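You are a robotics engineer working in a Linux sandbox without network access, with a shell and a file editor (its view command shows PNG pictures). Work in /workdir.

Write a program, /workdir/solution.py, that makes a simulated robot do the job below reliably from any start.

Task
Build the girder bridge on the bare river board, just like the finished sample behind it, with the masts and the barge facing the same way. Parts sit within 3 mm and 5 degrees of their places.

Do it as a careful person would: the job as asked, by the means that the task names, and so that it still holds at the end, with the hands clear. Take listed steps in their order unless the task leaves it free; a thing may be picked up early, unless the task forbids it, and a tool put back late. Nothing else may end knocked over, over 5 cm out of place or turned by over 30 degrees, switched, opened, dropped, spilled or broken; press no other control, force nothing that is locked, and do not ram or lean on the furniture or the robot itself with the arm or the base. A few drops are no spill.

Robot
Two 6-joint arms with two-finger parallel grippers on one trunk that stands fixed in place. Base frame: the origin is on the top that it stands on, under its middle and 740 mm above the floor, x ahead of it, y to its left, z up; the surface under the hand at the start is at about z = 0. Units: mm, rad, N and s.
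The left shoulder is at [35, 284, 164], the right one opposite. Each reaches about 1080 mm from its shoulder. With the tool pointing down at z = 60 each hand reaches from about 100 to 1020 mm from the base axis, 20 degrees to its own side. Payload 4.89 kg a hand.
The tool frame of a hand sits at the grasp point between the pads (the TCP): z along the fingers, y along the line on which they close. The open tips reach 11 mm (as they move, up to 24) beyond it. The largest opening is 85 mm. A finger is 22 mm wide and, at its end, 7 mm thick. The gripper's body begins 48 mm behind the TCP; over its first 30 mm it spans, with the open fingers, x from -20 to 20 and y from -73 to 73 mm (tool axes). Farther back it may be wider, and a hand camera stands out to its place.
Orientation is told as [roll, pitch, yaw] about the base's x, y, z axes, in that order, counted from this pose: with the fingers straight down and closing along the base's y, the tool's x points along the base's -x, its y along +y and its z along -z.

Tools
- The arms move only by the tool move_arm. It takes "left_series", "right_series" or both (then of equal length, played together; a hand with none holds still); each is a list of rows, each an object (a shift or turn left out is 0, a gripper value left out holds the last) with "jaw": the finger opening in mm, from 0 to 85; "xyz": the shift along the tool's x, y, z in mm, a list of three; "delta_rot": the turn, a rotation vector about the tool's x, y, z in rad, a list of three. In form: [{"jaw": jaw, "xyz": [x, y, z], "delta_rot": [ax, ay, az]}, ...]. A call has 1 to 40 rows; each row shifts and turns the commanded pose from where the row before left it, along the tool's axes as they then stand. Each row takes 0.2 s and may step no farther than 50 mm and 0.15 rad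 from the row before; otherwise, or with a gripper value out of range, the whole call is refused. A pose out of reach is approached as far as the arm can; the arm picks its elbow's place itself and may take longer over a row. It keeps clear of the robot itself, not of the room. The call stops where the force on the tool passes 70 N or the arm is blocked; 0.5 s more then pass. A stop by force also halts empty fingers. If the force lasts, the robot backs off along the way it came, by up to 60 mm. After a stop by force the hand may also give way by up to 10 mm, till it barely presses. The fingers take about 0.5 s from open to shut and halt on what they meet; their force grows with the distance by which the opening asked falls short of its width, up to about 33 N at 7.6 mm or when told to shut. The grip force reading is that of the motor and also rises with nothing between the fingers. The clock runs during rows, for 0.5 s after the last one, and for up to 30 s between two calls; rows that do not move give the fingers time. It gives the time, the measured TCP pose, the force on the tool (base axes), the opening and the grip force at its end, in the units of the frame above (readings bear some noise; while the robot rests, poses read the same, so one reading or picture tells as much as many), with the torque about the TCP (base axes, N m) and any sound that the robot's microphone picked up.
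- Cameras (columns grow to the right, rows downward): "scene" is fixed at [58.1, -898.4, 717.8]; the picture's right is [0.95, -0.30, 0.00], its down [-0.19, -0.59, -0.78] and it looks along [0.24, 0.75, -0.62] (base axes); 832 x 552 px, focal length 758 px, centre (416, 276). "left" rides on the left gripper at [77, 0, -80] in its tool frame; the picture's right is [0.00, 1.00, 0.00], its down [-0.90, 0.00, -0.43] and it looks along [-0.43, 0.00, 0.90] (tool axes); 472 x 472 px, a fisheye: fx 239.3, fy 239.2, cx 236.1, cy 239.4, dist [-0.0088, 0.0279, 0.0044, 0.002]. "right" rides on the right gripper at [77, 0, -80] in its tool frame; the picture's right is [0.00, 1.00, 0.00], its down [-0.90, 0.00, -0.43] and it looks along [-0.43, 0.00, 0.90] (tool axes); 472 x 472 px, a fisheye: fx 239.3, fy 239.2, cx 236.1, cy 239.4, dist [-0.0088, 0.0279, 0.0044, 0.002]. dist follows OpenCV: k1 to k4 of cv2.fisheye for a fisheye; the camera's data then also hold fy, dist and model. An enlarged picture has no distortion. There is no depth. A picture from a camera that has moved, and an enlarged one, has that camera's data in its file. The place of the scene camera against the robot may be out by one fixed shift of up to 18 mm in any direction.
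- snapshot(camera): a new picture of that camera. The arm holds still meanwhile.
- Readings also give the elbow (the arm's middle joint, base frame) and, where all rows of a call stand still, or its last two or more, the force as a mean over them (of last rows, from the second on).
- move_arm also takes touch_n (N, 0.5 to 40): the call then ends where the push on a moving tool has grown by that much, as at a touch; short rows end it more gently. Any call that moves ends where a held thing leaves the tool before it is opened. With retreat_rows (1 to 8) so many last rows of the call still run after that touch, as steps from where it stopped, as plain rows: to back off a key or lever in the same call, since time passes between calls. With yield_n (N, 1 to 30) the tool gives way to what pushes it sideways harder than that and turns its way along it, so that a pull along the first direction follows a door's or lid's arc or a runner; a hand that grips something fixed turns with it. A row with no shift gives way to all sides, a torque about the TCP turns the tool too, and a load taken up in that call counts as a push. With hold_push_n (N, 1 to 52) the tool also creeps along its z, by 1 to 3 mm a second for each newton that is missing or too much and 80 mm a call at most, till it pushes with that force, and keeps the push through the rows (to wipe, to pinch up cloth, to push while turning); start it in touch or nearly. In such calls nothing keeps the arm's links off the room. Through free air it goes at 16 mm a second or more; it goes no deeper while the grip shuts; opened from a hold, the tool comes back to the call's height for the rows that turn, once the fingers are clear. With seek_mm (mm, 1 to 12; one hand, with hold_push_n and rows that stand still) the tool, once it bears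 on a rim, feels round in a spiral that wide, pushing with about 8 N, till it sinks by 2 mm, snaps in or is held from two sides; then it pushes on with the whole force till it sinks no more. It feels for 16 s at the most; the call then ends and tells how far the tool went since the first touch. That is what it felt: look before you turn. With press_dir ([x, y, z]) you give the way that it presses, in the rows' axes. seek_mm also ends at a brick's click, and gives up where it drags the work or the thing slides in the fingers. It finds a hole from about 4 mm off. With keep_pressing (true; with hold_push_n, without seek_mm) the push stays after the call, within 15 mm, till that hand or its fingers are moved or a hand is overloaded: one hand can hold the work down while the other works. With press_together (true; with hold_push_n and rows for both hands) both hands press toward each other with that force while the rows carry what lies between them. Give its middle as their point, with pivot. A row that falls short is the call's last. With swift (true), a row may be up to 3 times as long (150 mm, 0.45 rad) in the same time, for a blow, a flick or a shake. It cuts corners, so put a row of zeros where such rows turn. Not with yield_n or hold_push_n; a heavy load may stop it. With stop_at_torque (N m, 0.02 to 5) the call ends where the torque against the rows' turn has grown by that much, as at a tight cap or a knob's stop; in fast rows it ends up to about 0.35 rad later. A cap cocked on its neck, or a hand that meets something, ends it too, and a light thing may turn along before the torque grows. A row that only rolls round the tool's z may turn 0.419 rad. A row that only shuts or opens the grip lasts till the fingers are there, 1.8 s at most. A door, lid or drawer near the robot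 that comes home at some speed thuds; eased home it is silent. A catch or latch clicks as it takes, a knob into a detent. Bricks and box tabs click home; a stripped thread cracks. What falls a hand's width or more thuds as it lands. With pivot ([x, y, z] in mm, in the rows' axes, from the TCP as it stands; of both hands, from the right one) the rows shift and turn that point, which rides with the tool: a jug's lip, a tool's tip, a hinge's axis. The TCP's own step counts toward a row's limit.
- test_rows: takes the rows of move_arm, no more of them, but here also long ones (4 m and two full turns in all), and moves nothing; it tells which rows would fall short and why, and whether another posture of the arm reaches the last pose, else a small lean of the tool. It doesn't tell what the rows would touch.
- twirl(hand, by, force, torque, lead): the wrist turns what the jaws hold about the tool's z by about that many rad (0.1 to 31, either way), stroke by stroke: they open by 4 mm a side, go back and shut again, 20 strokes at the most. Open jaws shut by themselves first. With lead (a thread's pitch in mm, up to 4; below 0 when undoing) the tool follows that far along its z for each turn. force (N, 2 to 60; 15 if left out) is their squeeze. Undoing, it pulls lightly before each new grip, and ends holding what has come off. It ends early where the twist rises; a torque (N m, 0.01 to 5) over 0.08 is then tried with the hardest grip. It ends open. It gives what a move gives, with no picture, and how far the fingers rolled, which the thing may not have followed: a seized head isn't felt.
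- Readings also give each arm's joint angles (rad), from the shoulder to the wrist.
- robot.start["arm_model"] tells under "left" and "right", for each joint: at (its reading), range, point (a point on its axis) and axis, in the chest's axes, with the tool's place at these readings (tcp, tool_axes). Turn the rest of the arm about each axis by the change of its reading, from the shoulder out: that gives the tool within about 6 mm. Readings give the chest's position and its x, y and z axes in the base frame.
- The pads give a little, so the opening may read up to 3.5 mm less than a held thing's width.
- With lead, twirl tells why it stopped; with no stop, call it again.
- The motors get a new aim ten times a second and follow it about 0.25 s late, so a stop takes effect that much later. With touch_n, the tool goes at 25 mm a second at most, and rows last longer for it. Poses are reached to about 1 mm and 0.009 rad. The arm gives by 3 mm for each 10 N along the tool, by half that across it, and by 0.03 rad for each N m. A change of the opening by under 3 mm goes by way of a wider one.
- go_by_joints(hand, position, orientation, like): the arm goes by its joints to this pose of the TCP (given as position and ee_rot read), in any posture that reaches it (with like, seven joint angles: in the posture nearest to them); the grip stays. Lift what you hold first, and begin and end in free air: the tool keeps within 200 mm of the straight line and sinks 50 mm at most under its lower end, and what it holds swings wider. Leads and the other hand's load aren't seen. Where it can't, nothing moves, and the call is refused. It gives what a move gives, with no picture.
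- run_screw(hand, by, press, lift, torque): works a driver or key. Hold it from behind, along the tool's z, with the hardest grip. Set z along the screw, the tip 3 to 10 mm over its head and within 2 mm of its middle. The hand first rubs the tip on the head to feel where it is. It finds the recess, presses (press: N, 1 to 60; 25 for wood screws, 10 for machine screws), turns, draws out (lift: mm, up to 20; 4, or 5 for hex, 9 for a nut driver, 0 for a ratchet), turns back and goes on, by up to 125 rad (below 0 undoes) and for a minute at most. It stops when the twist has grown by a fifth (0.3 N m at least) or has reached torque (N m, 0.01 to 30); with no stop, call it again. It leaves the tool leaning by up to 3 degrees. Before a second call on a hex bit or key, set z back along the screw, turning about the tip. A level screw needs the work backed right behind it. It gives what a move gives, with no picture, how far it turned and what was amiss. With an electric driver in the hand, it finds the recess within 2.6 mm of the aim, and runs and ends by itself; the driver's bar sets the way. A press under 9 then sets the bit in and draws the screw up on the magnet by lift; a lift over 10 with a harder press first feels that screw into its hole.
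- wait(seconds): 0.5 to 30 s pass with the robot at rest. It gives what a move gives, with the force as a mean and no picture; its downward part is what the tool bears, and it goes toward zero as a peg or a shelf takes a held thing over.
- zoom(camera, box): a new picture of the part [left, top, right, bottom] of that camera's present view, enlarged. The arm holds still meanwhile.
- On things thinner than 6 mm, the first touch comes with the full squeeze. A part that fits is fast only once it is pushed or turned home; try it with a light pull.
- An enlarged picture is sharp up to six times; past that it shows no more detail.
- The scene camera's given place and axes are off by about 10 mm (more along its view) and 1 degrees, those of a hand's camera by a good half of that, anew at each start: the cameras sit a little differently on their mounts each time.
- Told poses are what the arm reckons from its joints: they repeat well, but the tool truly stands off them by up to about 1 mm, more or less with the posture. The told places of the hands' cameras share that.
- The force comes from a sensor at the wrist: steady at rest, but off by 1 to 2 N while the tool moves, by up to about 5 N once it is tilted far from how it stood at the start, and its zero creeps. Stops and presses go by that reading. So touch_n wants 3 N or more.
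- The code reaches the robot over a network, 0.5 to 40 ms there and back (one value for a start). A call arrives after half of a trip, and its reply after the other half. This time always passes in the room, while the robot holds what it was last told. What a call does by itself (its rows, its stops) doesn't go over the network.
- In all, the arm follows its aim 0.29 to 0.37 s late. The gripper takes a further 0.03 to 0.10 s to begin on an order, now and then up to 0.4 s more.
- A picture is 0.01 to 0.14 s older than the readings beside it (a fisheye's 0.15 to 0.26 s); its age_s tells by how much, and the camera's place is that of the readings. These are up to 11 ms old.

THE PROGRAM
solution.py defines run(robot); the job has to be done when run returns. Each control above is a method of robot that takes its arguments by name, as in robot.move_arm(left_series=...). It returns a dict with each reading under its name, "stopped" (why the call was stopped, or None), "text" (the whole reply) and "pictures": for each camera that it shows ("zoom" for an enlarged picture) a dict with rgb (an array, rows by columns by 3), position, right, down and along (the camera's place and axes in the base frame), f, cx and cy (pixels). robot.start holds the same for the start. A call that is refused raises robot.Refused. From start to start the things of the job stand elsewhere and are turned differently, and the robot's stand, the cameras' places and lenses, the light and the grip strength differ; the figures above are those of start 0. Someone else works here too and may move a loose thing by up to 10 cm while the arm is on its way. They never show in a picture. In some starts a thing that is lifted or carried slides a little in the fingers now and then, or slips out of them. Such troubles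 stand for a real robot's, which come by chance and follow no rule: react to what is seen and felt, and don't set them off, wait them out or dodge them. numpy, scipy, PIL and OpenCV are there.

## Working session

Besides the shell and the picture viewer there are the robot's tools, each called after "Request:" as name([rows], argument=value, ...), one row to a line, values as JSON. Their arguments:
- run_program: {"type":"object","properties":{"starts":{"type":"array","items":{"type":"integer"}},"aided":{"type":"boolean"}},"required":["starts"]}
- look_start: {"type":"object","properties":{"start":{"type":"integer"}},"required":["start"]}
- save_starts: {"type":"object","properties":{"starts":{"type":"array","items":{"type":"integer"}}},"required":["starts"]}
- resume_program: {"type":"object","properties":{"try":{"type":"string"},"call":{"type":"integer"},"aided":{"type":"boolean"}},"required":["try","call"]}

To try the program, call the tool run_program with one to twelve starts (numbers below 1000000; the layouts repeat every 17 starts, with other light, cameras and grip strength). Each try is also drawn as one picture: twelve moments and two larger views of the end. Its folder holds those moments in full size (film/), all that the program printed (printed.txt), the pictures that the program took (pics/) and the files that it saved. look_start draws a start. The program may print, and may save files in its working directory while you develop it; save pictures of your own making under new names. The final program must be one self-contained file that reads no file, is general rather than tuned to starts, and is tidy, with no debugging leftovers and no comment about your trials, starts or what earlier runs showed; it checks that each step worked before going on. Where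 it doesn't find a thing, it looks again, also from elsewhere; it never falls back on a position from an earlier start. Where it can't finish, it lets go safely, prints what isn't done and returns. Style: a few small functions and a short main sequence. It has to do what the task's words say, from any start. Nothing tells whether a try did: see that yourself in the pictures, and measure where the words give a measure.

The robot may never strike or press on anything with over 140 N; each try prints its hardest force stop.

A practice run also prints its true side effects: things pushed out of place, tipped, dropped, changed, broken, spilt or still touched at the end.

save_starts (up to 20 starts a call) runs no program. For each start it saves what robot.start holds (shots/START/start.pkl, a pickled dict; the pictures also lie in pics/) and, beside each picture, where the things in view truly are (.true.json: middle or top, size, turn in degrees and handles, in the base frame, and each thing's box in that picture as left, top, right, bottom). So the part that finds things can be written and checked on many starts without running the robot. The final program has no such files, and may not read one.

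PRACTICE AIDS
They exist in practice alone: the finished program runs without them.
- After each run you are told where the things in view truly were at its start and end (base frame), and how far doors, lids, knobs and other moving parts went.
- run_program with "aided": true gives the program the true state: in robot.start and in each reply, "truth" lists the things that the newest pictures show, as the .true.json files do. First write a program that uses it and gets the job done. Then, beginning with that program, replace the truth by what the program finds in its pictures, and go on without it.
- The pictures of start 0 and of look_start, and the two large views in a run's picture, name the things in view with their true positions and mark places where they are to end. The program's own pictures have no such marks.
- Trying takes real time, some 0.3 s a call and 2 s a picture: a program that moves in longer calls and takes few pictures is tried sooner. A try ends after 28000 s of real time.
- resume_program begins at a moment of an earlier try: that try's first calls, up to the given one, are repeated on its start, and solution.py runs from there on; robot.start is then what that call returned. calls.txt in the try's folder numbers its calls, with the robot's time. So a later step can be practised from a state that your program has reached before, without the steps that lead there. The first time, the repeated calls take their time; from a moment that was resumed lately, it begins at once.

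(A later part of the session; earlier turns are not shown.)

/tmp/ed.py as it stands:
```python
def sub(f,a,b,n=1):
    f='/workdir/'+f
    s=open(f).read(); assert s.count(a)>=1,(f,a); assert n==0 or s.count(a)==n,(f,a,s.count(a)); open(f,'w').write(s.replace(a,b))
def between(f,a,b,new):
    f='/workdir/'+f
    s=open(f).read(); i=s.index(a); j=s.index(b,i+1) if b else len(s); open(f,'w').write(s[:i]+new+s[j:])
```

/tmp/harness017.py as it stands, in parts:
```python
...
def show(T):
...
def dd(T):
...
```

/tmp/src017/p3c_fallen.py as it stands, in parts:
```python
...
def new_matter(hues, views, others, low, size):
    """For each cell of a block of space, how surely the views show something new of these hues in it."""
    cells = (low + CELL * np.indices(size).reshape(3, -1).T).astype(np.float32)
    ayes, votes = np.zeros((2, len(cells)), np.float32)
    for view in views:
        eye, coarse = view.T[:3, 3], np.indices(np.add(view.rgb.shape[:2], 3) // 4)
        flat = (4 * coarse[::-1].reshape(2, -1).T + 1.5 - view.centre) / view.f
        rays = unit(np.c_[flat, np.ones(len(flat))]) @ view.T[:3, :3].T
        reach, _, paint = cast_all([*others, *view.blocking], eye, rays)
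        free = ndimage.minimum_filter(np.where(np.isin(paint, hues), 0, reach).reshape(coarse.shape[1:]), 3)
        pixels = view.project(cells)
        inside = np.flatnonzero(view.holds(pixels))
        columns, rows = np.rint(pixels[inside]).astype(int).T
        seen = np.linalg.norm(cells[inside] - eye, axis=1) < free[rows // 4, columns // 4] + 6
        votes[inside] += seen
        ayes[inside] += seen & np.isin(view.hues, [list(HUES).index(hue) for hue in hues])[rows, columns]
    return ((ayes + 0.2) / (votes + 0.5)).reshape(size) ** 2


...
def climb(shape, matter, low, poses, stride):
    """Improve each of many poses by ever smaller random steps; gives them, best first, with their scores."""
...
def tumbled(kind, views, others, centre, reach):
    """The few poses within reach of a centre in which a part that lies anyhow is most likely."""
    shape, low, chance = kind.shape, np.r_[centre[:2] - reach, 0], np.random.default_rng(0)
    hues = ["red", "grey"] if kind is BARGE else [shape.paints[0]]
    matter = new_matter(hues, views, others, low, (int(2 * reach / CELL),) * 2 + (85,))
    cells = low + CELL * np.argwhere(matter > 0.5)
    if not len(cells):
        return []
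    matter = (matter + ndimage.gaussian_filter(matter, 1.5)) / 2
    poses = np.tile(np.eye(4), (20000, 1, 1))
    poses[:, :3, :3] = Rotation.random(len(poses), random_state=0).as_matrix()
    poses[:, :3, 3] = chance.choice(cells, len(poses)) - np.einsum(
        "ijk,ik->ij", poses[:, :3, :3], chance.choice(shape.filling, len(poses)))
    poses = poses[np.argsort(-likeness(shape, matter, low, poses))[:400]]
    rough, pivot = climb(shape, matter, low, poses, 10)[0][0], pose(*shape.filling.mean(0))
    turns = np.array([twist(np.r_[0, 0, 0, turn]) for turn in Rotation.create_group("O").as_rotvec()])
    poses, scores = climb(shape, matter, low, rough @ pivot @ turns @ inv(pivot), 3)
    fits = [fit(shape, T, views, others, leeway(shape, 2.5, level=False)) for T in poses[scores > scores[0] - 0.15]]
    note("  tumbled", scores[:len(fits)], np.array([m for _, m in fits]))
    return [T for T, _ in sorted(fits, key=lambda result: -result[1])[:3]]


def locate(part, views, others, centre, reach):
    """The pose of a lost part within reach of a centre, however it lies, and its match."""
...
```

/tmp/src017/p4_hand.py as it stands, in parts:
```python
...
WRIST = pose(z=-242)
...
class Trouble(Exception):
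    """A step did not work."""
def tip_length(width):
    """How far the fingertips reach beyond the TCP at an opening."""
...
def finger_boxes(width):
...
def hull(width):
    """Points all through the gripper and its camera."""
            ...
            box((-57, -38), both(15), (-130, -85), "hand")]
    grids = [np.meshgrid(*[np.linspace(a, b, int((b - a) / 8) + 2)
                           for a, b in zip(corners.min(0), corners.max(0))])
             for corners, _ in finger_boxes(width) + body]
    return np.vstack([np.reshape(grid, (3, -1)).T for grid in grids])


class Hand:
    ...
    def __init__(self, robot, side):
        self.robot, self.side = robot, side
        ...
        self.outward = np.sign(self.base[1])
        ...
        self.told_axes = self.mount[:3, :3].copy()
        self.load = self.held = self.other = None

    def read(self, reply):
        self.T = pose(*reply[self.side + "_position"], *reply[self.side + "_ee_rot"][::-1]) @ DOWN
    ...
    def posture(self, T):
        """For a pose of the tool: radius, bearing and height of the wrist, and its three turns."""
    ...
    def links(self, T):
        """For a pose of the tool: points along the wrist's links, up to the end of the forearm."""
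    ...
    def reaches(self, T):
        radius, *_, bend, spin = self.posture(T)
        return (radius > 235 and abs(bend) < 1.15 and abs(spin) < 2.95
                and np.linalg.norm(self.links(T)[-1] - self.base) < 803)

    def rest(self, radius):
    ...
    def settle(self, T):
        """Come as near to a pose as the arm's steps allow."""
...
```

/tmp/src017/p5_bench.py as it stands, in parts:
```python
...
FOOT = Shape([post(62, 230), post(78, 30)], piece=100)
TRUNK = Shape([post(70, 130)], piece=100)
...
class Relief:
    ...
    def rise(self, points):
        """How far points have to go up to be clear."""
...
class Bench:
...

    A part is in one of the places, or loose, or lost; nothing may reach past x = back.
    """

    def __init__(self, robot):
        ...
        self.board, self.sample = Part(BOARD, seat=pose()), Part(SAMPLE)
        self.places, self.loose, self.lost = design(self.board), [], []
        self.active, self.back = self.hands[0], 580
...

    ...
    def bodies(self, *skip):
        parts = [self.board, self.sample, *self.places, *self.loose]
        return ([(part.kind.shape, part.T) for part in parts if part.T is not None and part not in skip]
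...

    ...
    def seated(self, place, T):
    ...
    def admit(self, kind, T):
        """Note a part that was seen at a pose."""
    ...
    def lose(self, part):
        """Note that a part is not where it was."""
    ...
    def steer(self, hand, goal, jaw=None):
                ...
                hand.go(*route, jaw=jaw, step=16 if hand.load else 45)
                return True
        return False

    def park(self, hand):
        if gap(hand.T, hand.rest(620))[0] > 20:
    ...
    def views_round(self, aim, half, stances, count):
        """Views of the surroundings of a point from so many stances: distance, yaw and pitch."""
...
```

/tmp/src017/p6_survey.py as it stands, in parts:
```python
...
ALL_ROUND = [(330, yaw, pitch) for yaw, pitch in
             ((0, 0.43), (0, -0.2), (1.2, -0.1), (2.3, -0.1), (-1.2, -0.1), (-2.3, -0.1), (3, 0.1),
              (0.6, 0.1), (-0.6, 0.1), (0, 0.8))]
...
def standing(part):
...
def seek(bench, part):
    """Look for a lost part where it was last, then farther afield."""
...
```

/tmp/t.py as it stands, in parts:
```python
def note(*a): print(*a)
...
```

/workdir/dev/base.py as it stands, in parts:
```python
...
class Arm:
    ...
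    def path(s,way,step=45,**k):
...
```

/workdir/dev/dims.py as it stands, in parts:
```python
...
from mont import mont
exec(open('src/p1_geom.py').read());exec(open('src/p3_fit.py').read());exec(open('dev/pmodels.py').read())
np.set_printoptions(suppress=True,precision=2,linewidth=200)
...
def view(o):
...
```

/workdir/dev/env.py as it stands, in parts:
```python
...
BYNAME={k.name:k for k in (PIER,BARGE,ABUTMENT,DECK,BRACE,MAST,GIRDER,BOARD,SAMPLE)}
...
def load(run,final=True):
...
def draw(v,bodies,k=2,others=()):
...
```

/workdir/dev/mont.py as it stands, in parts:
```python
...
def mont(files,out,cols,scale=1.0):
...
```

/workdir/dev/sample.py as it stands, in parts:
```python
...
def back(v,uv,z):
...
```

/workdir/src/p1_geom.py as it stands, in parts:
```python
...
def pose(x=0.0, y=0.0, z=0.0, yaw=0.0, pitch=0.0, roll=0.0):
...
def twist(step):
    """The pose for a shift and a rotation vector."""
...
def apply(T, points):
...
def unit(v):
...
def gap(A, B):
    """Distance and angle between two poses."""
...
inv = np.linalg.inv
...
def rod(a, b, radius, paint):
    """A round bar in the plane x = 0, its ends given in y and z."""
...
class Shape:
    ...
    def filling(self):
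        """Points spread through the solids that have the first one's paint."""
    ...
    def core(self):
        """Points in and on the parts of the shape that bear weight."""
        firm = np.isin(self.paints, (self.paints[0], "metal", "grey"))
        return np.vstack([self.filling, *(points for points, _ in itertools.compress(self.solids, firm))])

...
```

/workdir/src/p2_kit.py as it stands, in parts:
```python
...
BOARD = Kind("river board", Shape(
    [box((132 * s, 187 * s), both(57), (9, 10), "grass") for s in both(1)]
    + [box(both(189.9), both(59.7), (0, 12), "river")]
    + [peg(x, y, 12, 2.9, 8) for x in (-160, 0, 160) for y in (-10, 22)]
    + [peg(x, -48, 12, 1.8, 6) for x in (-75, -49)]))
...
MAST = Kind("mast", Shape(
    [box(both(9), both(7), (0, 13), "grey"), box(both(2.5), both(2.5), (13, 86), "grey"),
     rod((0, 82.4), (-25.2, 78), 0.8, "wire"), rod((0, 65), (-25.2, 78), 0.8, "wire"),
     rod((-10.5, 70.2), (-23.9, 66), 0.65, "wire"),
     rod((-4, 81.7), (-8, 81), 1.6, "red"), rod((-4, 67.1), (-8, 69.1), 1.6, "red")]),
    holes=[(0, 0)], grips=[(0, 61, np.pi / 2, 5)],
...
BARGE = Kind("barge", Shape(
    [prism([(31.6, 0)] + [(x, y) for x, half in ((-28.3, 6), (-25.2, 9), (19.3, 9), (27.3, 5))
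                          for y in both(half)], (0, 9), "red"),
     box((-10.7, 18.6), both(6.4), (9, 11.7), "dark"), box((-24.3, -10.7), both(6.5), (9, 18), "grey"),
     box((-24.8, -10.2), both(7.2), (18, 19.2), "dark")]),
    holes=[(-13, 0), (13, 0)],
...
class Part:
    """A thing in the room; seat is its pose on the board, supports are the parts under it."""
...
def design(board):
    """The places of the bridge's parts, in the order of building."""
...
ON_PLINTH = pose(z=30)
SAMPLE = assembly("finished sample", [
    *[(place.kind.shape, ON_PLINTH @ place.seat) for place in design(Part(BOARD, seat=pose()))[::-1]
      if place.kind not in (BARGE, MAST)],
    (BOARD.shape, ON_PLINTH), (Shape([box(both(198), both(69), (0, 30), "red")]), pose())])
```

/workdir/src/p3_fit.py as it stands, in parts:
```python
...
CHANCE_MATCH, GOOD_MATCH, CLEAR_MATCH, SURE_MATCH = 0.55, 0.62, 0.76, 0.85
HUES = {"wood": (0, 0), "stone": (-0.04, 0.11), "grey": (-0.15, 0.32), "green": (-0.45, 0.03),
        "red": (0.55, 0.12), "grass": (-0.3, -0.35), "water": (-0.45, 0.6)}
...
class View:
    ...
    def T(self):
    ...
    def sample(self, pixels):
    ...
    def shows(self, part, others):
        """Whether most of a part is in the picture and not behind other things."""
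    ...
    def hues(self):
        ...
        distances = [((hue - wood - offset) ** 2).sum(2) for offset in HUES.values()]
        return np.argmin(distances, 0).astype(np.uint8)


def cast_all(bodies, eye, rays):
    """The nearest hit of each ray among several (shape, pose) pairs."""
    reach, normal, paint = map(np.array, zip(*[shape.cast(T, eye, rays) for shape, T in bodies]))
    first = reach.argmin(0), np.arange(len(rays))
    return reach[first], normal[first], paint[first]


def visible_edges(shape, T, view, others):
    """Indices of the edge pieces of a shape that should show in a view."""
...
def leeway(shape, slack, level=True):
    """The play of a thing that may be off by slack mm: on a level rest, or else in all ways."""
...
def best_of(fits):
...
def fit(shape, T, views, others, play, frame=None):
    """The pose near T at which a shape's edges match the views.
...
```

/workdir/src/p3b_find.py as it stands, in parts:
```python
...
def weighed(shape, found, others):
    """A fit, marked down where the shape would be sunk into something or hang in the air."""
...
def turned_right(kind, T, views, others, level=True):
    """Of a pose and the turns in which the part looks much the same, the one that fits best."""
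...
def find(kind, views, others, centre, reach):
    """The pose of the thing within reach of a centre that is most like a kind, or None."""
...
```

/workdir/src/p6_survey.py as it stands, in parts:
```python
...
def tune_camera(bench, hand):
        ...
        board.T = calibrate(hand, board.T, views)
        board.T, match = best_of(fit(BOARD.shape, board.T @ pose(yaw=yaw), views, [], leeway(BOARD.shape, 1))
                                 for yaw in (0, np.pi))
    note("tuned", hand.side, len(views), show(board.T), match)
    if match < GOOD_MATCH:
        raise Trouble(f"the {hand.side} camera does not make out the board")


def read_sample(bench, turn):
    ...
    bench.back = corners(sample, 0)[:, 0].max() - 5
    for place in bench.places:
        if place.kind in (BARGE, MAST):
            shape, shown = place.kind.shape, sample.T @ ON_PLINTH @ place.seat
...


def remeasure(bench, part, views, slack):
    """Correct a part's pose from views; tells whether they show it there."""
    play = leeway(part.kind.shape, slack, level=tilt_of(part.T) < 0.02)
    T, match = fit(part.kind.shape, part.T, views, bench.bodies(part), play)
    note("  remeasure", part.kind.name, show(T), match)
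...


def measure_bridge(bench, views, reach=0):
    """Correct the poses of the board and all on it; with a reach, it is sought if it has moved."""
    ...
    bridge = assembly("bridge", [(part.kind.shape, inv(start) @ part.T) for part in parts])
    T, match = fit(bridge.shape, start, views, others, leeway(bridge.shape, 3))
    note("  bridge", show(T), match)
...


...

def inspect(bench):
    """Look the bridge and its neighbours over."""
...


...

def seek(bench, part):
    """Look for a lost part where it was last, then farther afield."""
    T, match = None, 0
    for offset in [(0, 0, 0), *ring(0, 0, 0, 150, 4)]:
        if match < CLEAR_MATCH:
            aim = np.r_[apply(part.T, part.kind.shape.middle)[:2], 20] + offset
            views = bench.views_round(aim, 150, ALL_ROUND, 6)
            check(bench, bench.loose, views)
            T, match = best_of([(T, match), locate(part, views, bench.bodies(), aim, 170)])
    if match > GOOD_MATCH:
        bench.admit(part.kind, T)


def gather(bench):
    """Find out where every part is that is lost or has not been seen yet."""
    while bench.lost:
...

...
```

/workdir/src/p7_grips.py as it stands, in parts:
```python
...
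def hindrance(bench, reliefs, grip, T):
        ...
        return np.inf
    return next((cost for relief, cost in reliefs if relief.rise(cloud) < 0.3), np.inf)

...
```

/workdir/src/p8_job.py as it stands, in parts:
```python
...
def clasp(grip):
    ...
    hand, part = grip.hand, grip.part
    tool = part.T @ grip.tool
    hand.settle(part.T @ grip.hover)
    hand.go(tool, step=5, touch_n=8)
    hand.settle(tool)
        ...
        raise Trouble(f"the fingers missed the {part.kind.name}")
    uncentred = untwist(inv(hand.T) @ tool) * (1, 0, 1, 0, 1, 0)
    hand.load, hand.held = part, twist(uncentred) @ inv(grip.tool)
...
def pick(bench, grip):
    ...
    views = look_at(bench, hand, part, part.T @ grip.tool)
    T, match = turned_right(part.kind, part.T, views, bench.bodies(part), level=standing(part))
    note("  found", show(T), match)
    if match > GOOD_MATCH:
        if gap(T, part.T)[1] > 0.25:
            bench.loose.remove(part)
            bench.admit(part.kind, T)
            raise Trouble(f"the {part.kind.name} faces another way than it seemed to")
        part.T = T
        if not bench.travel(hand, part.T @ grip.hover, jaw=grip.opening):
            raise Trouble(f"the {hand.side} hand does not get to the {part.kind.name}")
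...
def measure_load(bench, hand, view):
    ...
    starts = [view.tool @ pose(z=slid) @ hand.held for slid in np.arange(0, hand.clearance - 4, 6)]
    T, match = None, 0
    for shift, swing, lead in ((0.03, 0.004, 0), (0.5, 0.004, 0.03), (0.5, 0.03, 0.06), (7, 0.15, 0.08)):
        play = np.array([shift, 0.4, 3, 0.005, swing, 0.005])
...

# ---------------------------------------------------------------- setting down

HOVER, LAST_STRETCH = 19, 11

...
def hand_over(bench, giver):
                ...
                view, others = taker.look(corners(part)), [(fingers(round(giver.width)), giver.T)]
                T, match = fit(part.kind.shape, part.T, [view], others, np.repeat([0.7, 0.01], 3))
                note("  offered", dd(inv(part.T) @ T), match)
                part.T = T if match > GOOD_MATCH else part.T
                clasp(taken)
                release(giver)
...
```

```bash
cd /workdir; cat > /tmp/e2.py <<'EOF'
exec(open('/tmp/ed.py').read())
sub('src/p1_geom.py','''np.isin(self.paints, (self.paints[0], "metal", "grey"))''','''~np.isin(self.paints, ("wire", "brown"))''')
sub('src/p2_kit.py','''1.6, "red"), rod((-4, 67.1), (-8, 69.1), 1.6, "red")''','''1.6, "brown"), rod((-4, 67.1), (-8, 69.1), 1.6, "brown")''')
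# survey
sub('src/p6_survey.py','''        board.T, match = best_of(fit(BOARD.shape, board.T @ pose(yaw=yaw), views, [], leeway(BOARD.shape, 1))
                                 for yaw in (0, np.pi))
    note("tuned", hand.side, len(views), show(board.T), match)
    if match < GOOD_MATCH:''','''        found = best_of(fit(BOARD.shape, board.T @ pose(yaw=yaw), views, [], leeway(BOARD.shape, 1))
                        for yaw in (0, np.pi))
        board.T = found.T
    note("tuned", hand.side, len(views), show(board.T), found.match)
    if found.match < GOOD_MATCH:''')
between('src/p6_survey.py','''    for place in bench.places:
        if place.kind in (BARGE, MAST):''','def remeasure','''    bench.trimmings = []
    for place in bench.places:
        if place.kind in (BARGE, MAST):
            shape, shown = place.kind.shape, sample.T @ ON_PLINTH @ place.seat
            stances = [(280, turn + yaw, -0.3) for yaw in (-0.4, 0.4, 0)]
            views = bench.views_round(apply(shown, shape.middle), 70, stances, 2)
            yaws = np.arange(0, 2 * np.pi, np.pi if place.kind is BARGE else np.pi / 2)
            fits = [fit(shape, shown @ pose(yaw=yaw), views, bench.bodies(), leeway(shape, 1)) for yaw in yaws]
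            note("sample", place.kind.name, np.array([(f.match, f.evidence) for f in fits]).T.ravel())
            best = np.argmax([found.evidence * (1 if yaw else 1.3) for found, yaw in zip(fits, yaws)])
            if fits[best].match < GOOD_MATCH:
                raise Trouble(f"the sample's {place.kind.name} is not made out")
            place.seat = place.seat @ pose(yaw=yaws[best])
            bench.trimmings.append(Part(place.kind, fits[best].T))


''')
between('src/p6_survey.py','''    T, match = fit(part.kind.shape, part.T, views, bench.bodies(part), play)''','def measure_bridge','''    found = fit(part.kind.shape, part.T, views, bench.bodies(part), play)
    note("  remeasure", part.kind.name, show(found.T), found.match)
    if found.match > GOOD_MATCH:
        part.T = found.T
    return found.match > GOOD_MATCH


''')
between('src/p6_survey.py','''    T, match = fit(bridge.shape, start, views''','def inspect','''    found = fit(bridge.shape, start, views, others, leeway(bridge.shape, 3))
    note("  bridge", show(found.T), found.match)
    if found.match < CLEAR_MATCH:
        options = [fit(bridge.shape, start, views, others, leeway(bridge.shape, slack)).T for slack in (3, 7, 14)]
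        options += [find(bridge, views, others, start[:3, 3], reach)] if reach else []
        found = best_of(fit(bridge.shape, T, views, others, leeway(bridge.shape, 2)) for T in options if T is not None)
        note("  bridge again", show(found.T), found.match)
    if found.match < GOOD_MATCH:
        raise Trouble("the river board is not where it was")
    for part in parts:
        part.T = found.T @ inv(start) @ part.T


def check(bench, parts, views):
    """Of the parts that the views should show, note those that are not there, or face another way, as lost."""
    for part in list(parts):
        others, shape, built = bench.bodies(part), part.kind.shape, part in bench.places
        showing = [view for view in views if view.shows(part, others)]
        if showing:
            if built and part.kind in (BARGE, MAST):
                found = turned_right(part.kind, part.T, views, others)
            else:
                found = fit(shape, part.T, showing, others, leeway(shape, 1.5))
            note("  check", part.kind.name, len(showing), found.match, dd(inv(part.T) @ found.T)[[0, 1, 2, 5]])
            if found.match < CHANCE_MATCH or gap(found.T, part.T)[0] > 4 or built and not bench.seated(part, found.T):
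                bench.lose(part)


''')
between('src/p6_survey.py','def seek(bench','def gather','''def seek(bench, part):
    """Look for a lost part where it was last, then farther afield."""
    last, fits = np.r_[apply(part.T, part.kind.shape.middle)[:2], 0], []
    spots = sorted(bench.spots(20), key=lambda spot: np.linalg.norm(spot - last))
    while spots and not any(found.match > CLEAR_MATCH for found in fits):
        aim = spots[0] + (0, 0, 20)
        views = bench.views_round(aim, 150, ALL_ROUND, 6)
        check(bench, bench.loose, views)
        fits.append(locate(part, views, bench.bodies(), aim, 170))
        spots = [spot for spot in spots if len(fits) < 7 and abs(spot - aim).max() > 160]
    if best_of(fits).match > GOOD_MATCH:
        bench.admit(part.kind, best_of(fits).T)


''')
# bench
sub('src/p5_bench.py','''        self.places, self.loose, self.lost = design(self.board), [], []''','''        self.places, self.loose, self.lost, self.trimmings = design(self.board), [], [], []''')
sub('src/p5_bench.py','''[self.board, self.sample, *self.places, *self.loose]''','''[self.board, self.sample, *self.trimmings, *self.places, *self.loose]''')
sub('src/p5_bench.py','''    A part is in one of the places, or loose, or lost; nothing may reach past x = back.
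''','''    A part is in one of the places, or loose, or lost; the trimmings are the sample's barge and masts.
    Nothing may reach past x = back.
''')
sub('src/p5_bench.py','''                return True
        return False
''','''                return True
        hand.failures.append(goal)
        return False
''')
# hand
sub('src/p4_hand.py','''    grids = [np.meshgrid(*[np.linspace(a, b, int((b - a) / 8) + 2)
                           for a, b in zip(corners.min(0), corners.max(0))])
             for corners, _ in finger_boxes(width) + body]
''','''    tips = [(corners.clip((-99, -99, tip_length(width) - 4)), 3.5) for corners, _ in finger_boxes(width)[:2]]
    grids = [np.meshgrid(*[np.linspace(a, b, int((b - a) / step) + 2) for a, b in zip(corners.min(0), corners.max(0))])
             for corners, step in tips + [(corners, 8) for corners, _ in finger_boxes(width) + body]]
''')
sub('src/p4_hand.py','''        self.load = self.held = self.other = None
''','''        self.load = self.held = self.other = None
        self.failures = []
''')
sub('src/p4_hand.py','''        radius, *_, bend, spin = self.posture(T)
        return (radius > 235 and abs(bend) < 1.15 and abs(spin) < 2.95
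                and np.linalg.norm(self.links(T)[-1] - self.base) < 803)
''','''        """Whether a pose is in the arm's range, and not past the trunk."""
        radius, *_, bend, spin = self.posture(T)
        return (radius > 235 and abs(bend) < 1.15 and abs(spin) < 2.95
                and all(x > 90 or y * self.outward > 100 for x, y, _ in (T[:3, 3], (T @ WRIST)[:3, 3]))
                and np.linalg.norm(self.links(T)[-1] - self.base) < 803)

    def reluctance(self, T):
        """The cost of a pose that is like those at which this hand has failed."""
        return sum(8 * max(1 - distance / 200 - angle, 0) for distance, angle in (gap(T, U) for U in self.failures))
''')
sub('src/p7_grips.py','''    return next((cost for relief, cost in reliefs if relief.rise(cloud) < 0.3), np.inf)''','''    tightness = next((cost for relief, cost in reliefs if relief.rise(cloud) < 0.3), np.inf)
    return tightness + grip.hand.reluctance(T @ grip.tool)''')
# job
sub('src/p8_job.py','''    tool = part.T @ grip.tool
    hand.settle(part.T @ grip.hover)''','''    tool = part.T @ grip.tool
    hand.failures.append(tool)
    hand.settle(part.T @ grip.hover)''')
sub('src/p8_job.py','''    uncentred = untwist''','''    hand.failures.pop()
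    uncentred = untwist''')
sub('src/p8_job.py','''    T, match = turned_right(part.kind, part.T, views, bench.bodies(part), level=standing(part))
    note("  found", show(T), match)
    if match > GOOD_MATCH:
        if gap(T, part.T)[1] > 0.25:
            bench.loose.remove(part)
            bench.admit(part.kind, T)
            raise Trouble(f"the {part.kind.name} faces another way than it seemed to")
        part.T = T
''','''    found = turned_right(part.kind, part.T, views, bench.bodies(part), level=standing(part))
    note("  found", show(found.T), found.match)
    if found.match > GOOD_MATCH:
        if gap(found.T, part.T)[1] > 0.25:
            bench.loose.remove(part)
            bench.admit(part.kind, found.T)
            raise Trouble(f"the {part.kind.name} faces another way than it seemed to")
        part.T = found.T
''')
between('src/p8_job.py','''    T, match = None, 0
    for shift, swing''','''

# ---------------------------------------------------------------- setting down''','''    best = None
    for shift, swing, lead in ((0.03, 0.004, 0), (0.5, 0.004, 0.03), (0.5, 0.03, 0.06), (7, 0.15, 0.08)):
        play = np.array([shift, 0.4, 3, 0.005, swing, 0.005])
        rough = [fit(shape, start, [view], others, play, view.tool).T for start in starts]
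        found = best_of(fit(shape, start, [view], others, play / 3, view.tool) for start in rough)
        note("  load", dd(inv(view.tool) @ found.T @ inv(hand.held)), found.match, found.evidence)
        if not best or found.match >= best.match + lead and found.evidence > best.evidence:
            best = found
    if best.match < GOOD_MATCH:
        raise Trouble(f"the {hand.load.kind.name} is not as it should be in the hand")
    hand.held = inv(view.tool) @ best.T
''')
sub('src/p8_job.py','''                T, match = fit(part.kind.shape, part.T, [view], others, np.repeat([0.7, 0.01], 3))
                note("  offered", dd(inv(part.T) @ T), match)
                part.T = T if match > GOOD_MATCH else part.T
''','''                found = fit(part.kind.shape, part.T, [view], others, np.repeat([0.7, 0.01], 3))
                note("  offered", dd(inv(part.T) @ found.T), found.match)
                if found.match < CHANCE_MATCH:
                    raise Trouble(f"the {part.kind.name} is not offered as it should be")
                part.T = found.T
''')
EOF
python /tmp/e2.py; grep -h "offered" runs/01[67]*/log.txt | cut -c1-120
```

```text
[c655 v180 1649s]   offered [ 0.26 -0.11  0.56 -0.41 -0.85 -0.48] 0.82
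[c756 v202 1939s]   offered [ 0.06  0.35  0.25  0.25 -0.62 -0.26] 0.94
[c499 v132 1292s]   offered [-0.1   0.58  1.08  0.12 -0.34  0.05] 0.67
[c603 v154 1586s]   offered [-0.59 -0.21  0.56 -0.29 -0.05  0.1 ] 0.96
[c415 v110 1149s]   offered [-0.27  0.71 -0.22  0.24 -0.4  -0.  ] 0.72
[c521 v133 1453s]   offered [ 0.39  0.65  0.91  0.01  0.18 -0.31] 0.92
[c650 v161 1791s]   offered [-0.98 -0.77  0.18 -0.3  -0.07 -0.38] 0.98
[c811 v199 2120s]   offered [-0.67  0.43 -0.56 -0.17  0.15 -0.08] 0.69
[c915 v221 2433s]   offered [ 0.61  1.06  0.27 -0.08  0.03 -0.22] 0.96
[c1155 v279 3047s]   offered [-0.35 -0.03 -0.61 -0.19  0.18  0.01] 0.31
[c325 v87 937s]   offered [ 0.43 -0.32  0.25 -0.02 -0.03  0.03] 0.97
[c511 v129 1504s]   offered [-0.23  0.34  0.29  0.35  0.09  0.11] 0.86
[c1043 v273 2601s]   offered [-0.19 -0.22 -0.07  0.19 -0.1   0.01] 0.31
[c1141 v294 2949s]   offered [-0.37 -0.    0.25 -0.26 -0.33  0.04] 0.97
[c872 v225 2138s]   offered [-0.19 -0.9   0.39 -0.11 -0.01 -0.01] 0.22
[c970 v246 2439s]   offered [ 0.06 -0.86  0.59 -0.35  0.15 -0.04] 0.99
[c466 v120 1412s]   offered [-0.35 -0.98 -0.52  0.41  0.47  0.26] 0.95
```

```bash
cd /workdir; cat > /tmp/e3.py <<'EOF'
exec(open('/tmp/ed.py').read())
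sub('src/p3_fit.py','''        return np.argmin(distances, 0).astype(np.uint8)
''','''        return np.argmin(distances, 0).astype(np.uint8)

    def tinted(self, names):
        """The pixels that may show one of these hues; stone in the shade looks like dark wood."""
        tinted = np.isin(self.hues, [list(HUES).index(name) for name in names])
        if "stone" in names:
            wood, light = self.hues == 0, cv2.GaussianBlur(self.rgb[..., 1], (0, 0), 1.5)
            total, weight = [ndimage.gaussian_filter(wood * light ** power, len(light) / 10) for power in (4, 3)]
            tinted |= wood & (light * weight < 0.68 * total)
        return tinted
''')
sub('src/p3c_fallen.py','''np.isin(view.hues, [list(HUES).index(hue) for hue in hues])[rows, columns]''','''view.tinted(hues)[rows, columns]''')
between('src/p3c_fallen.py','''    rough, pivot = climb''',None,'''    poses, scores = climb(shape, matter, low, poses, 10)
    poses, pivot, fits = poses[scores > scores[0] / 2], pose(*shape.filling.mean(0)), []
    turns = np.array([twist(np.r_[0, 0, 0, turn]) for turn in Rotation.create_group("O").as_rotvec()])
    for _ in range(3):
        if len(poses) and not any(found.match > CLEAR_MATCH for found in fits):
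            turned, scores = climb(shape, matter, low, poses[0] @ pivot @ turns @ inv(pivot), 3)
            fits += [weighed(shape, fit(shape, T, views, others, leeway(shape, 2.5, level=False)), others)
                     for T in turned[scores > scores[0] - 0.15]]
            note("  tumbled", show(turned[0]), scores[0], len(fits), max(f.match for f in fits))
            poses = poses[np.linalg.norm(((poses - poses[0]) @ pivot)[:, :3, 3], axis=1) > 30]
    return [found.T for found in sorted(fits, key=lambda found: -found.evidence)[:3]]


def locate(part, views, others, centre, reach):
    """The best fit for a lost part within reach of a centre, however it lies."""
    options = [part.T, find(part.kind, views, others, centre, reach), *tumbled(part.kind, views, others, centre, reach)]
    fits = [turned_right(part.kind, T, views, others, level=False) for T in options if T is not None]
    note("  locate", part.kind.name, *[f"{show(f.T)} {f.match:.2f} {f.evidence:.0f}" for f in fits])
    return best_of(fits)
''')
EOF
python /tmp/e3.py
cat > /tmp/loc.py <<'EOF'
import sys; sys.path.insert(0,'/workdir/dev')
import env; from env import *
def cases(runs):
    for run in runs:
        lines=open(f'/workdir/runs/{run}/log.txt').read().split('\n'); V=None
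        for l in lines:
            m=re.match(r'\[c\d+ v(\d+) \S+\s+locate (\w+) \(([-\d.]+),([-\d.]+),([-\d.]+),([-\d.]+)',l)
            if m:
                if V is None: V,_=load(run)
                n=int(m[1]); ids=[i for i in range(n-6,n) if V[i].who=='views_round']
                yield run,V,ids,BYNAME[m[2]],pose(*map(float,m.groups()[2:5]),np.radians(float(m[6]))),l
def aim_of(views):
    A=np.zeros((3,3));b=np.zeros(3)
    for v in views:
        d=v.T[:3,:3]@unit(np.r_[(np.array(v.rgb.shape[1::-1])/2-v.centre)/v.f,1]);P=np.eye(3)-np.outer(d,d);A+=P;b+=P@v.T[:3,3]
    return np.linalg.lstsq(A,b,rcond=None)[0]
def others_of(v):
    kn=[(BYNAME[n].shape,T) for n,T in v.log['known']]
    S=[T for n,T in v.log['known'] if n==SAMPLE.name][0]
    if not any(n=='mast' and T[2,3]>80 for n,T in v.log['known']):
        kn+=[(p.kind.shape,S@ON_PLINTH@p.seat) for p in design(Part(BOARD,seat=pose())) if p.kind in (MAST,BARGE)]
    return kn+[(FOOT,pose(60,y)) for y in (420,-420)]+[(TRUNK,pose())]
if __name__=='__main__':
  for run,V,ids,kind,T0,l in cases(sys.argv[1:]):
    if len(ids)<2: continue
    views=[V[i] for i in ids]; aim=aim_of(views); out=[]; env.note=lambda *a: out.append(' '.join(str(round(x,2) if isinstance(x,float) else x) for x in a))
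    old=max(re.findall(r'(\([^()]*\)) (\d\.\d\d)',l),key=lambda x:x[1])
    t=time.time(); f=locate(Part(kind,T0),views,others_of(views[-1]),aim,170)
    print(run[4:],ids[0],len(ids),kind.name,'OLD',*old,'NEW',show(f.T),f'{f.match:.2f} {f.evidence:.0f} {time.time()-t:.0f}s rough{len(out)-1}',flush=True)
    for v in views: v.rgb=v.file; v.__dict__.pop('hues',None)
EOF
export OMP_NUM_THREADS=1 OPENBLAS_NUM_THREADS=1
(python /tmp/loc.py 017_start4{4,5,6,7,8,9} > /tmp/locA.txt 2>&1 &) ; timeout 560 python /tmp/loc.py 017_start5{0,1,2,3,4,5} > /tmp/locB.txt 2>&1; cat /tmp/locA.txt /tmp/locB.txt
```

```text
start44 58 6 pier OLD (160.1,-165.0,14.1,-8.9 up [ 1. -0.  0.]) 0.94 NEW (160.1,-165.0,14.1,-8.9 up [ 1. -0.  0.]) 0.94 100 11s rough1
start45 90 6 barge OLD (363.6,102.2,13.0,-37.1 up [-0.03  0.06 -1.  ]) 0.73 NEW (356.3,100.7,26.8,33.3 up [-0.6   0.78 -0.14]) 0.53 -5 7s rough3
start45 96 6 barge OLD (566.5,112.0,52.5,-90.4 up [-0.02 -0.08 -1.  ]) 0.76 NEW (352.6,52.9,136.6,179.5 up [-0.99  0.01  0.16]) 0.49 -1 8s rough3
start45 102 6 barge OLD (321.7,92.8,137.1,163.7 up [-0.99  0.02  0.11]) 0.45 NEW (328.8,58.7,134.2,113.9 up [ 1.   -0.05 -0.07]) 0.38 -2 7s rough3
start45 108 6 barge OLD (365.4,101.9,8.8,142.8 up [-0.26 -0.11  0.96]) 0.80 NEW (365.4,101.9,8.8,142.8 up [-0.26 -0.11  0.96]) 0.80 71 8s rough2
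start45 135 6 barge OLD (294.2,89.6,13.3,-168.9) 0.75 NEW (248.4,-54.7,138.0,-25.1 up [ 0.98  0.16 -0.14]) 0.26 -6 5s rough3
start45 141 6 barge OLD (566.5,112.0,42.5,89.9) 0.74 NEW (338.4,40.8,128.3,-90.6 up [-0.99 -0.08 -0.11]) 0.34 -2 6s rough3
start45 147 6 barge OLD (294.3,91.6,20.5,10.7 up [ 0.   -0.48 -0.88]) 0.67 NEW (294.6,89.3,12.6,-168.9) 0.79 69 5s rough1
start45 153 6 barge OLD (293.8,88.5,24.9,11.8 up [-0.09  0.29 -0.95]) 0.75 NEW (294.3,89.4,12.8,-169.3) 0.75 55 7s rough3
start45 159 6 barge OLD (293.9,90.7,12.6,-168.2 up [-0.   -0.06  1.  ]) 0.69 NEW (594.6,119.4,68.6,-12.0 up [-0.08 -1.    0.02]) 0.44 -4 7s rough3
start45 191 6 barge OLD (493.3,-34.8,16.1,121.0 up [-0.24  0.06 -0.97]) 0.88 NEW (493.3,-34.8,16.1,121.0 up [-0.23  0.05 -0.97]) 0.88 67 8s rough1
start45 220 6 barge OLD (355.6,136.2,0.8,98.5) 0.78 NEW (355.6,136.2,0.8,98.5) 0.78 74 7s rough1
start45 243 6 barge OLD (352.8,140.8,0.7,106.2) 0.79 NEW (352.9,140.9,0.6,106.3) 0.79 76 7s rough1
start45 338 6 mast OLD (410.2,90.7,0.3,149.8) 0.89 NEW (410.2,90.6,0.2,149.7) 0.89 89 20s rough3
start46 91 6 barge OLD (357.7,75.4,12.7,52.7) 0.84 NEW (357.7,75.4,12.7,52.7) 0.84 90 6s rough1
start46 143 6 barge OLD (527.1,-124.8,16.3,61.0 up [-0.23  0.04 -0.97]) 0.82 NEW (527.1,-124.8,16.3,61.0 up [-0.23  0.04 -0.97]) 0.82 52 7s rough1
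start46 171 6 barge OLD (437.4,8.9,0.0,105.3) 0.88 NEW (437.4,8.9,0.0,105.3) 0.88 112 7s rough1
start46 209 6 deck OLD (419.9,60.3,0.6,88.6) 0.85 NEW (419.9,60.3,0.6,88.6) 0.85 733 13s rough1
start47 70 6 abutment OLD (341.3,-265.9,19.7,-91.4 up [-0.29 -0.    0.96]) 0.89 NEW (341.3,-265.9,19.7,-91.4 up [-0.29 -0.    0.96]) 0.89 334 25s rough1
start47 97 6 abutment OLD (195.0,-210.1,0.2,-88.6) 0.86 NEW (348.5,-238.9,17.1,-84.3 up [0.18 0.   0.98]) 0.88 333 22s rough2
start47 101 6 abutment OLD (320.7,-236.6,42.5,-169.6 up [ 0.18 -0.98  0.02]) 0.58 NEW (348.7,-238.7,17.4,-84.3 up [0.18 0.   0.98]) 0.89 289 15s rough1
start47 107 6 abutment OLD (348.4,-252.9,71.2,113.8 up [-0.66 -0.3  -0.69]) 0.45 NEW (348.7,-239.0,17.1,-84.3 up [0.18 0.   0.98]) 0.90 355 15s rough1
start47 113 6 abutment OLD (195.8,-226.6,0.5,91.2) 0.76 NEW (212.3,-255.8,108.0,-94.8 up [-0.02 -0.1  -1.  ]) 0.40 -31 29s rough3
start47 136 6 abutment OLD (339.5,-212.9,24.7,63.5 up [-0.1   0.71  0.7 ]) 0.38 NEW (347.1,-253.5,44.5,-120.7 up [ 0.88  0.44 -0.14]) 0.39 -39 20s rough3
start47 142 6 abutment OLD (366.4,-227.4,12.8,-122.7 up [-0.   -0.07  1.  ]) 0.68 NEW (369.6,-229.4,12.7,-122.9) 0.87 236 19s rough1
start47 148 6 abutment OLD (-57.7,47.5,159.6,113.4 up [ 0.25 -0.28 -0.93]) 0.83 NEW (-66.7,-141.4,31.1,97.6 up [ 0.23 -0.97  0.03]) 0.44 -30 34s rough3
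start47 163 6 abutment OLD (-183.3,91.5,137.3,176.3 up [ 0.99 -0.07  0.11]) 0.43 NEW (-103.5,91.0,59.6,-88.6 up [-0.09  0.27 -0.96]) 0.44 -24 24s rough3
start47 168 6 abutment OLD (-70.6,68.8,161.8,-89.5 up [-0.13 -0.04 -0.99]) 0.47 NEW (-60.7,149.4,34.0,179.7 up [-0.98 -0.01 -0.21]) 0.46 -28 52s rough3
start47 174 6 abutment OLD (-257.4,294.3,139.7,0.4 up [-1.    0.03  0.04]) 0.45 NEW (-55.9,46.1,214.3,109.2 up [-0.02  0.03 -1.  ]) 0.21 -3 78s rough3
start48 89 6 barge OLD (194.7,58.2,12.4,95.2) 0.79 NEW (192.1,58.0,12.9,91.5 up [-0.01  0.21  0.98]) 0.61 18 11s rough3
start48 122 6 barge OLD (367.6,-34.2,15.8,-60.9 up [-0.23 -0.06 -0.97]) 0.83 NEW (367.6,-34.2,15.7,-60.8 up [-0.23 -0.06 -0.97]) 0.82 54 22s rough1
start48 150 6 barge OLD (336.7,-23.4,8.6,-20.6 up [ 0. -1.  0.]) 0.89 NEW (336.7,-23.4,8.5,-16.7 up [-0.   -1.    0.01]) 0.89 90 12s rough1
start48 178 6 barge OLD (228.5,74.7,12.4,74.4) 0.80 NEW (228.4,74.7,12.4,74.4) 0.80 77 9s rough1
start48 210 6 barge OLD (372.7,-125.8,15.2,120.0 up [-0.23  0.01 -0.97]) 0.85 NEW (372.7,-125.8,15.2,120.1 up [-0.23  0.01 -0.97]) 0.85 60 12s rough1
start50 99 6 deck OLD (429.0,-60.6,-0.1,89.7) 0.94 NEW (429.0,-60.6,-0.1,89.7) 0.94 976 14s rough1
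start50 119 6 deck OLD (429.1,-60.9,10.0,-90.2 up [ 0. -0. -1.]) 0.61 NEW (418.9,-37.6,17.3,-121.2) 0.95 926 36s rough2
start50 125 6 deck OLD (418.9,-37.6,17.5,-121.2) 0.92 NEW (418.9,-37.6,17.5,58.8) 0.91 824 29s rough1
start50 131 6 deck OLD (429.0,-60.7,0.1,89.7) 0.88 NEW (429.0,-60.7,0.1,89.7) 0.88 296 25s rough1
start50 236 6 mast OLD (411.0,-236.3,0.1,60.6) 0.80 NEW (411.0,-236.3,0.1,60.6) 0.81 65 21s rough3
start51 89 6 barge OLD (248.6,14.2,12.2,91.1) 0.77 NEW (248.8,14.2,12.1,91.2) 0.77 72 6s rough1
start52 91 6 barge OLD (403.1,42.3,7.0,129.5 up [0.2  0.2  0.96]) 0.75 NEW (403.1,42.3,7.1,129.6 up [0.2  0.21 0.96]) 0.75 63 7s rough1
start52 97 6 barge OLD (402.5,42.1,7.5,130.0 up [0.19 0.26 0.95]) 0.82 NEW (402.5,42.1,7.5,130.0 up [0.19 0.26 0.95]) 0.81 87 8s rough3
start52 133 6 deck OLD (491.9,-140.2,-0.4,88.8) 0.94 NEW (491.9,-140.2,-0.4,88.8) 0.94 962 12s rough1
start52 191 6 girder OLD (359.9,75.3,66.0,90.0) 0.79 NEW (359.9,75.3,66.0,90.0) 0.79 289 14s rough1
start52 212 6 girder OLD (290.1,95.0,23.3,-90.6 up [ 0.16 -0.    0.99]) 0.82 NEW (290.1,95.0,23.3,-90.7 up [ 0.16 -0.    0.99]) 0.82 299 14s rough1
start52 282 6 mast OLD (406.2,-116.1,-0.7,-94.2) 0.82 NEW (406.2,-116.1,-0.8,-94.0) 0.82 64 26s rough3
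start53 80 6 abutment OLD (458.0,101.0,0.3,153.8) 0.88 NEW (458.0,101.0,0.3,153.8) 0.88 321 17s rough1
start53 110 6 barge OLD (401.5,43.6,7.7,137.7 up [0.23 0.18 0.96]) 0.75 NEW (401.6,43.7,7.7,137.7 up [0.23 0.18 0.96]) 0.75 60 7s rough1
start53 116 6 barge OLD (612.4,62.4,51.1,-90.3 up [ 0.01  0.75 -0.66]) 0.69 NEW (401.2,43.5,8.3,138.2 up [0.23 0.2  0.95]) 0.76 74 7s rough1
start53 122 6 barge OLD (401.9,43.3,7.9,137.6 up [0.22 0.17 0.96]) 0.74 NEW (401.9,43.3,7.9,137.6 up [0.22 0.17 0.96]) 0.74 54 7s rough3
start53 128 6 barge OLD (401.7,43.6,7.6,137.8 up [0.22 0.2  0.96]) 0.71 NEW (401.7,43.6,7.6,137.8 up [0.22 0.19 0.96]) 0.72 51 6s rough1
start53 134 6 barge OLD (401.2,43.7,7.8,137.9 up [0.23 0.18 0.96]) 0.73 NEW (401.2,43.7,7.9,137.9 up [0.23 0.18 0.96]) 0.73 59 7s rough3
start53 170 6 deck OLD (407.2,-85.5,7.3,-90.0 up [ 0.   -0.25  0.97]) 0.91 NEW (407.2,-85.5,7.3,90.0 up [-0.    0.25  0.97]) 0.91 804 25s rough1
start53 225 6 deck OLD (398.5,72.4,9.4,90.0 up [-0.    0.3   0.95]) 0.92 NEW (398.5,72.4,9.4,90.0 up [-0.    0.3   0.95]) 0.92 825 27s rough1
start53 252 6 deck OLD (396.2,70.3,9.8,-90.0 up [-0.   -0.32  0.95]) 0.91 NEW (396.2,70.3,9.8,90.0 up [0.   0.32 0.95]) 0.91 830 29s rough1
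start53 283 6 deck OLD (490.4,-81.1,17.6,-60.0 up [-0.  0. -1.]) 0.94 NEW (490.4,-81.1,17.6,120.0 up [ 0. -0. -1.]) 0.94 176 43s rough1
start53 320 6 girder OLD (274.2,-109.6,12.4,-90.8) 0.76 NEW (274.2,-109.6,12.4,-90.8) 0.75 244 42s rough3
start54 91 6 barge OLD (375.0,22.9,12.5,132.2) 0.84 NEW (375.0,22.9,12.6,132.2) 0.84 79 11s rough1
start54 117 6 barge OLD (238.0,-64.2,-0.1,95.5) 0.83 NEW (238.0,-64.2,-0.1,95.5) 0.83 92 14s rough1
start54 146 6 deck OLD (421.6,-112.7,-0.1,90.3) 0.96 NEW (421.6,-112.7,-0.1,90.3) 0.96 1003 28s rough1
start54 166 6 deck OLD (402.1,32.4,12.5,-89.2 up [ 0.   -0.05  1.  ]) 0.86 NEW (402.7,32.4,12.5,90.7) 0.95 987 70s rough3
```

```bash
cd /workdir; export OMP_NUM_THREADS=1 OPENBLAS_NUM_THREADS=1; cat > /tmp/loc2.py <<'EOF'
import sys; sys.path.insert(0,'/tmp')
from loc import *
ims=[]
for a in sys.argv[1:]:
  r,first=a.split(':')
  for run,V,ids,kind,T0,l in cases([r]):
    if ids and ids[0]==int(first):
        views=[V[i] for i in ids]; aim=aim_of(views); print(l[:400]); print('aim',aim)
        oth=others_of(views[-1]); f=locate(Part(kind,T0),views,oth,aim,170)
        for v in views:
            im=draw(v,[(kind.shape,f.T)],k=1,others=oth); ims.append(cv2.resize(im,(300,300)))
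        for v in views:
            m=v.tinted(['red','grey'] if kind is BARGE else [kind.shape.paints[0]]); h=np.dstack([m*255,(v.hues==4)*255,m*0]).astype(np.uint8); ims.append(cv2.resize(h,(300,300)))
mont(ims,'/tmp/v.png',6)
EOF
python /tmp/loc2.py 017_start45:135 017_start45:90 | cut -c1-420
```

```text
[c518 v141 1325s]   locate barge (320.1,97.0,101.9,-158.1 up [-0.77  0.5  -0.4 ]) 0.34 (294.2,89.6,13.3,-168.9) 0.75 (294.6,88.2,22.8,10.8 up [ 0.    0.31 -0.95]) 0.71 (294.3,88.1,23.7,11.6 up [-0.06  0.28 -0.96]) 0.67
aim [ 334.78   96.57 -124.65]
  tumbled (293.5,84.8,25.6,10.0 up [ 0.01  0.8  -0.6 ]) 0.63172513 9 0.40641068972105826
  tumbled (245.3,-49.3,137.9,-108.2 up [-0.99  0.02 -0.1 ]) 0.54656756 17 0.40641068972105826
  tumbled (241.7,-50.5,107.5,-112.9 up [-0.97 -0.15  0.2 ]) 0.5044001 25 0.40641068972105826
  locate barge (319.7,96.9,115.3,-156.4 up [ 0.02  0.06 -1.  ]) 0.19 -79 (248.4,-54.7,138.0,-25.1 up [ 0.98  0.16 -0.14]) 0.26 -6 (241.0,-63.0,134.6,72.8 up [-0.99  0.14  0.08]) 0.20 -7 (241.3,-59.6,136.7,-109.2 up [ 0.99 -0.01 -0.12]) 0.10 -8
[c354 v96 897s]   locate barge (329.4,111.9,41.1,-36.1 up [ 0.06  0.   -1.  ]) 0.40 (365.0,101.0,9.7,141.8 up [-0.35 -0.06  0.94]) 0.66 (363.6,102.2,13.0,-37.1 up [-0.03  0.06 -1.  ]) 0.73 (372.4,94.9,14.4,-36.6 up [0.63 0.07 0.77]) 0.59
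aim [ 343.42  110.91 -107.56]
  tumbled (361.7,109.2,21.4,-139.3 up [-0.72 -0.69  0.06]) 0.6077262 11 0.5274872509247501
  tumbled (252.0,-40.6,136.0,120.2 up [-1.   -0.04  0.05]) 0.55332136 25 0.5274872509247501
  tumbled (243.0,-19.3,161.0,-85.1 up [ 0.    0.96 -0.29]) 0.52979434 42 0.5274872509247501
  locate barge (332.5,110.3,48.4,-33.1 up [ 0.09 -0.01 -1.  ]) 0.28 -50 (356.3,100.7,26.8,33.3 up [-0.6   0.78 -0.14]) 0.53 -5 (246.1,-27.0,142.2,121.5 up [ 0.89  0.11 -0.45]) 0.23 -7 (249.7,-17.7,167.8,-89.7 up [-0.06 -0.08 -1.  ]) 0.35 -7
```

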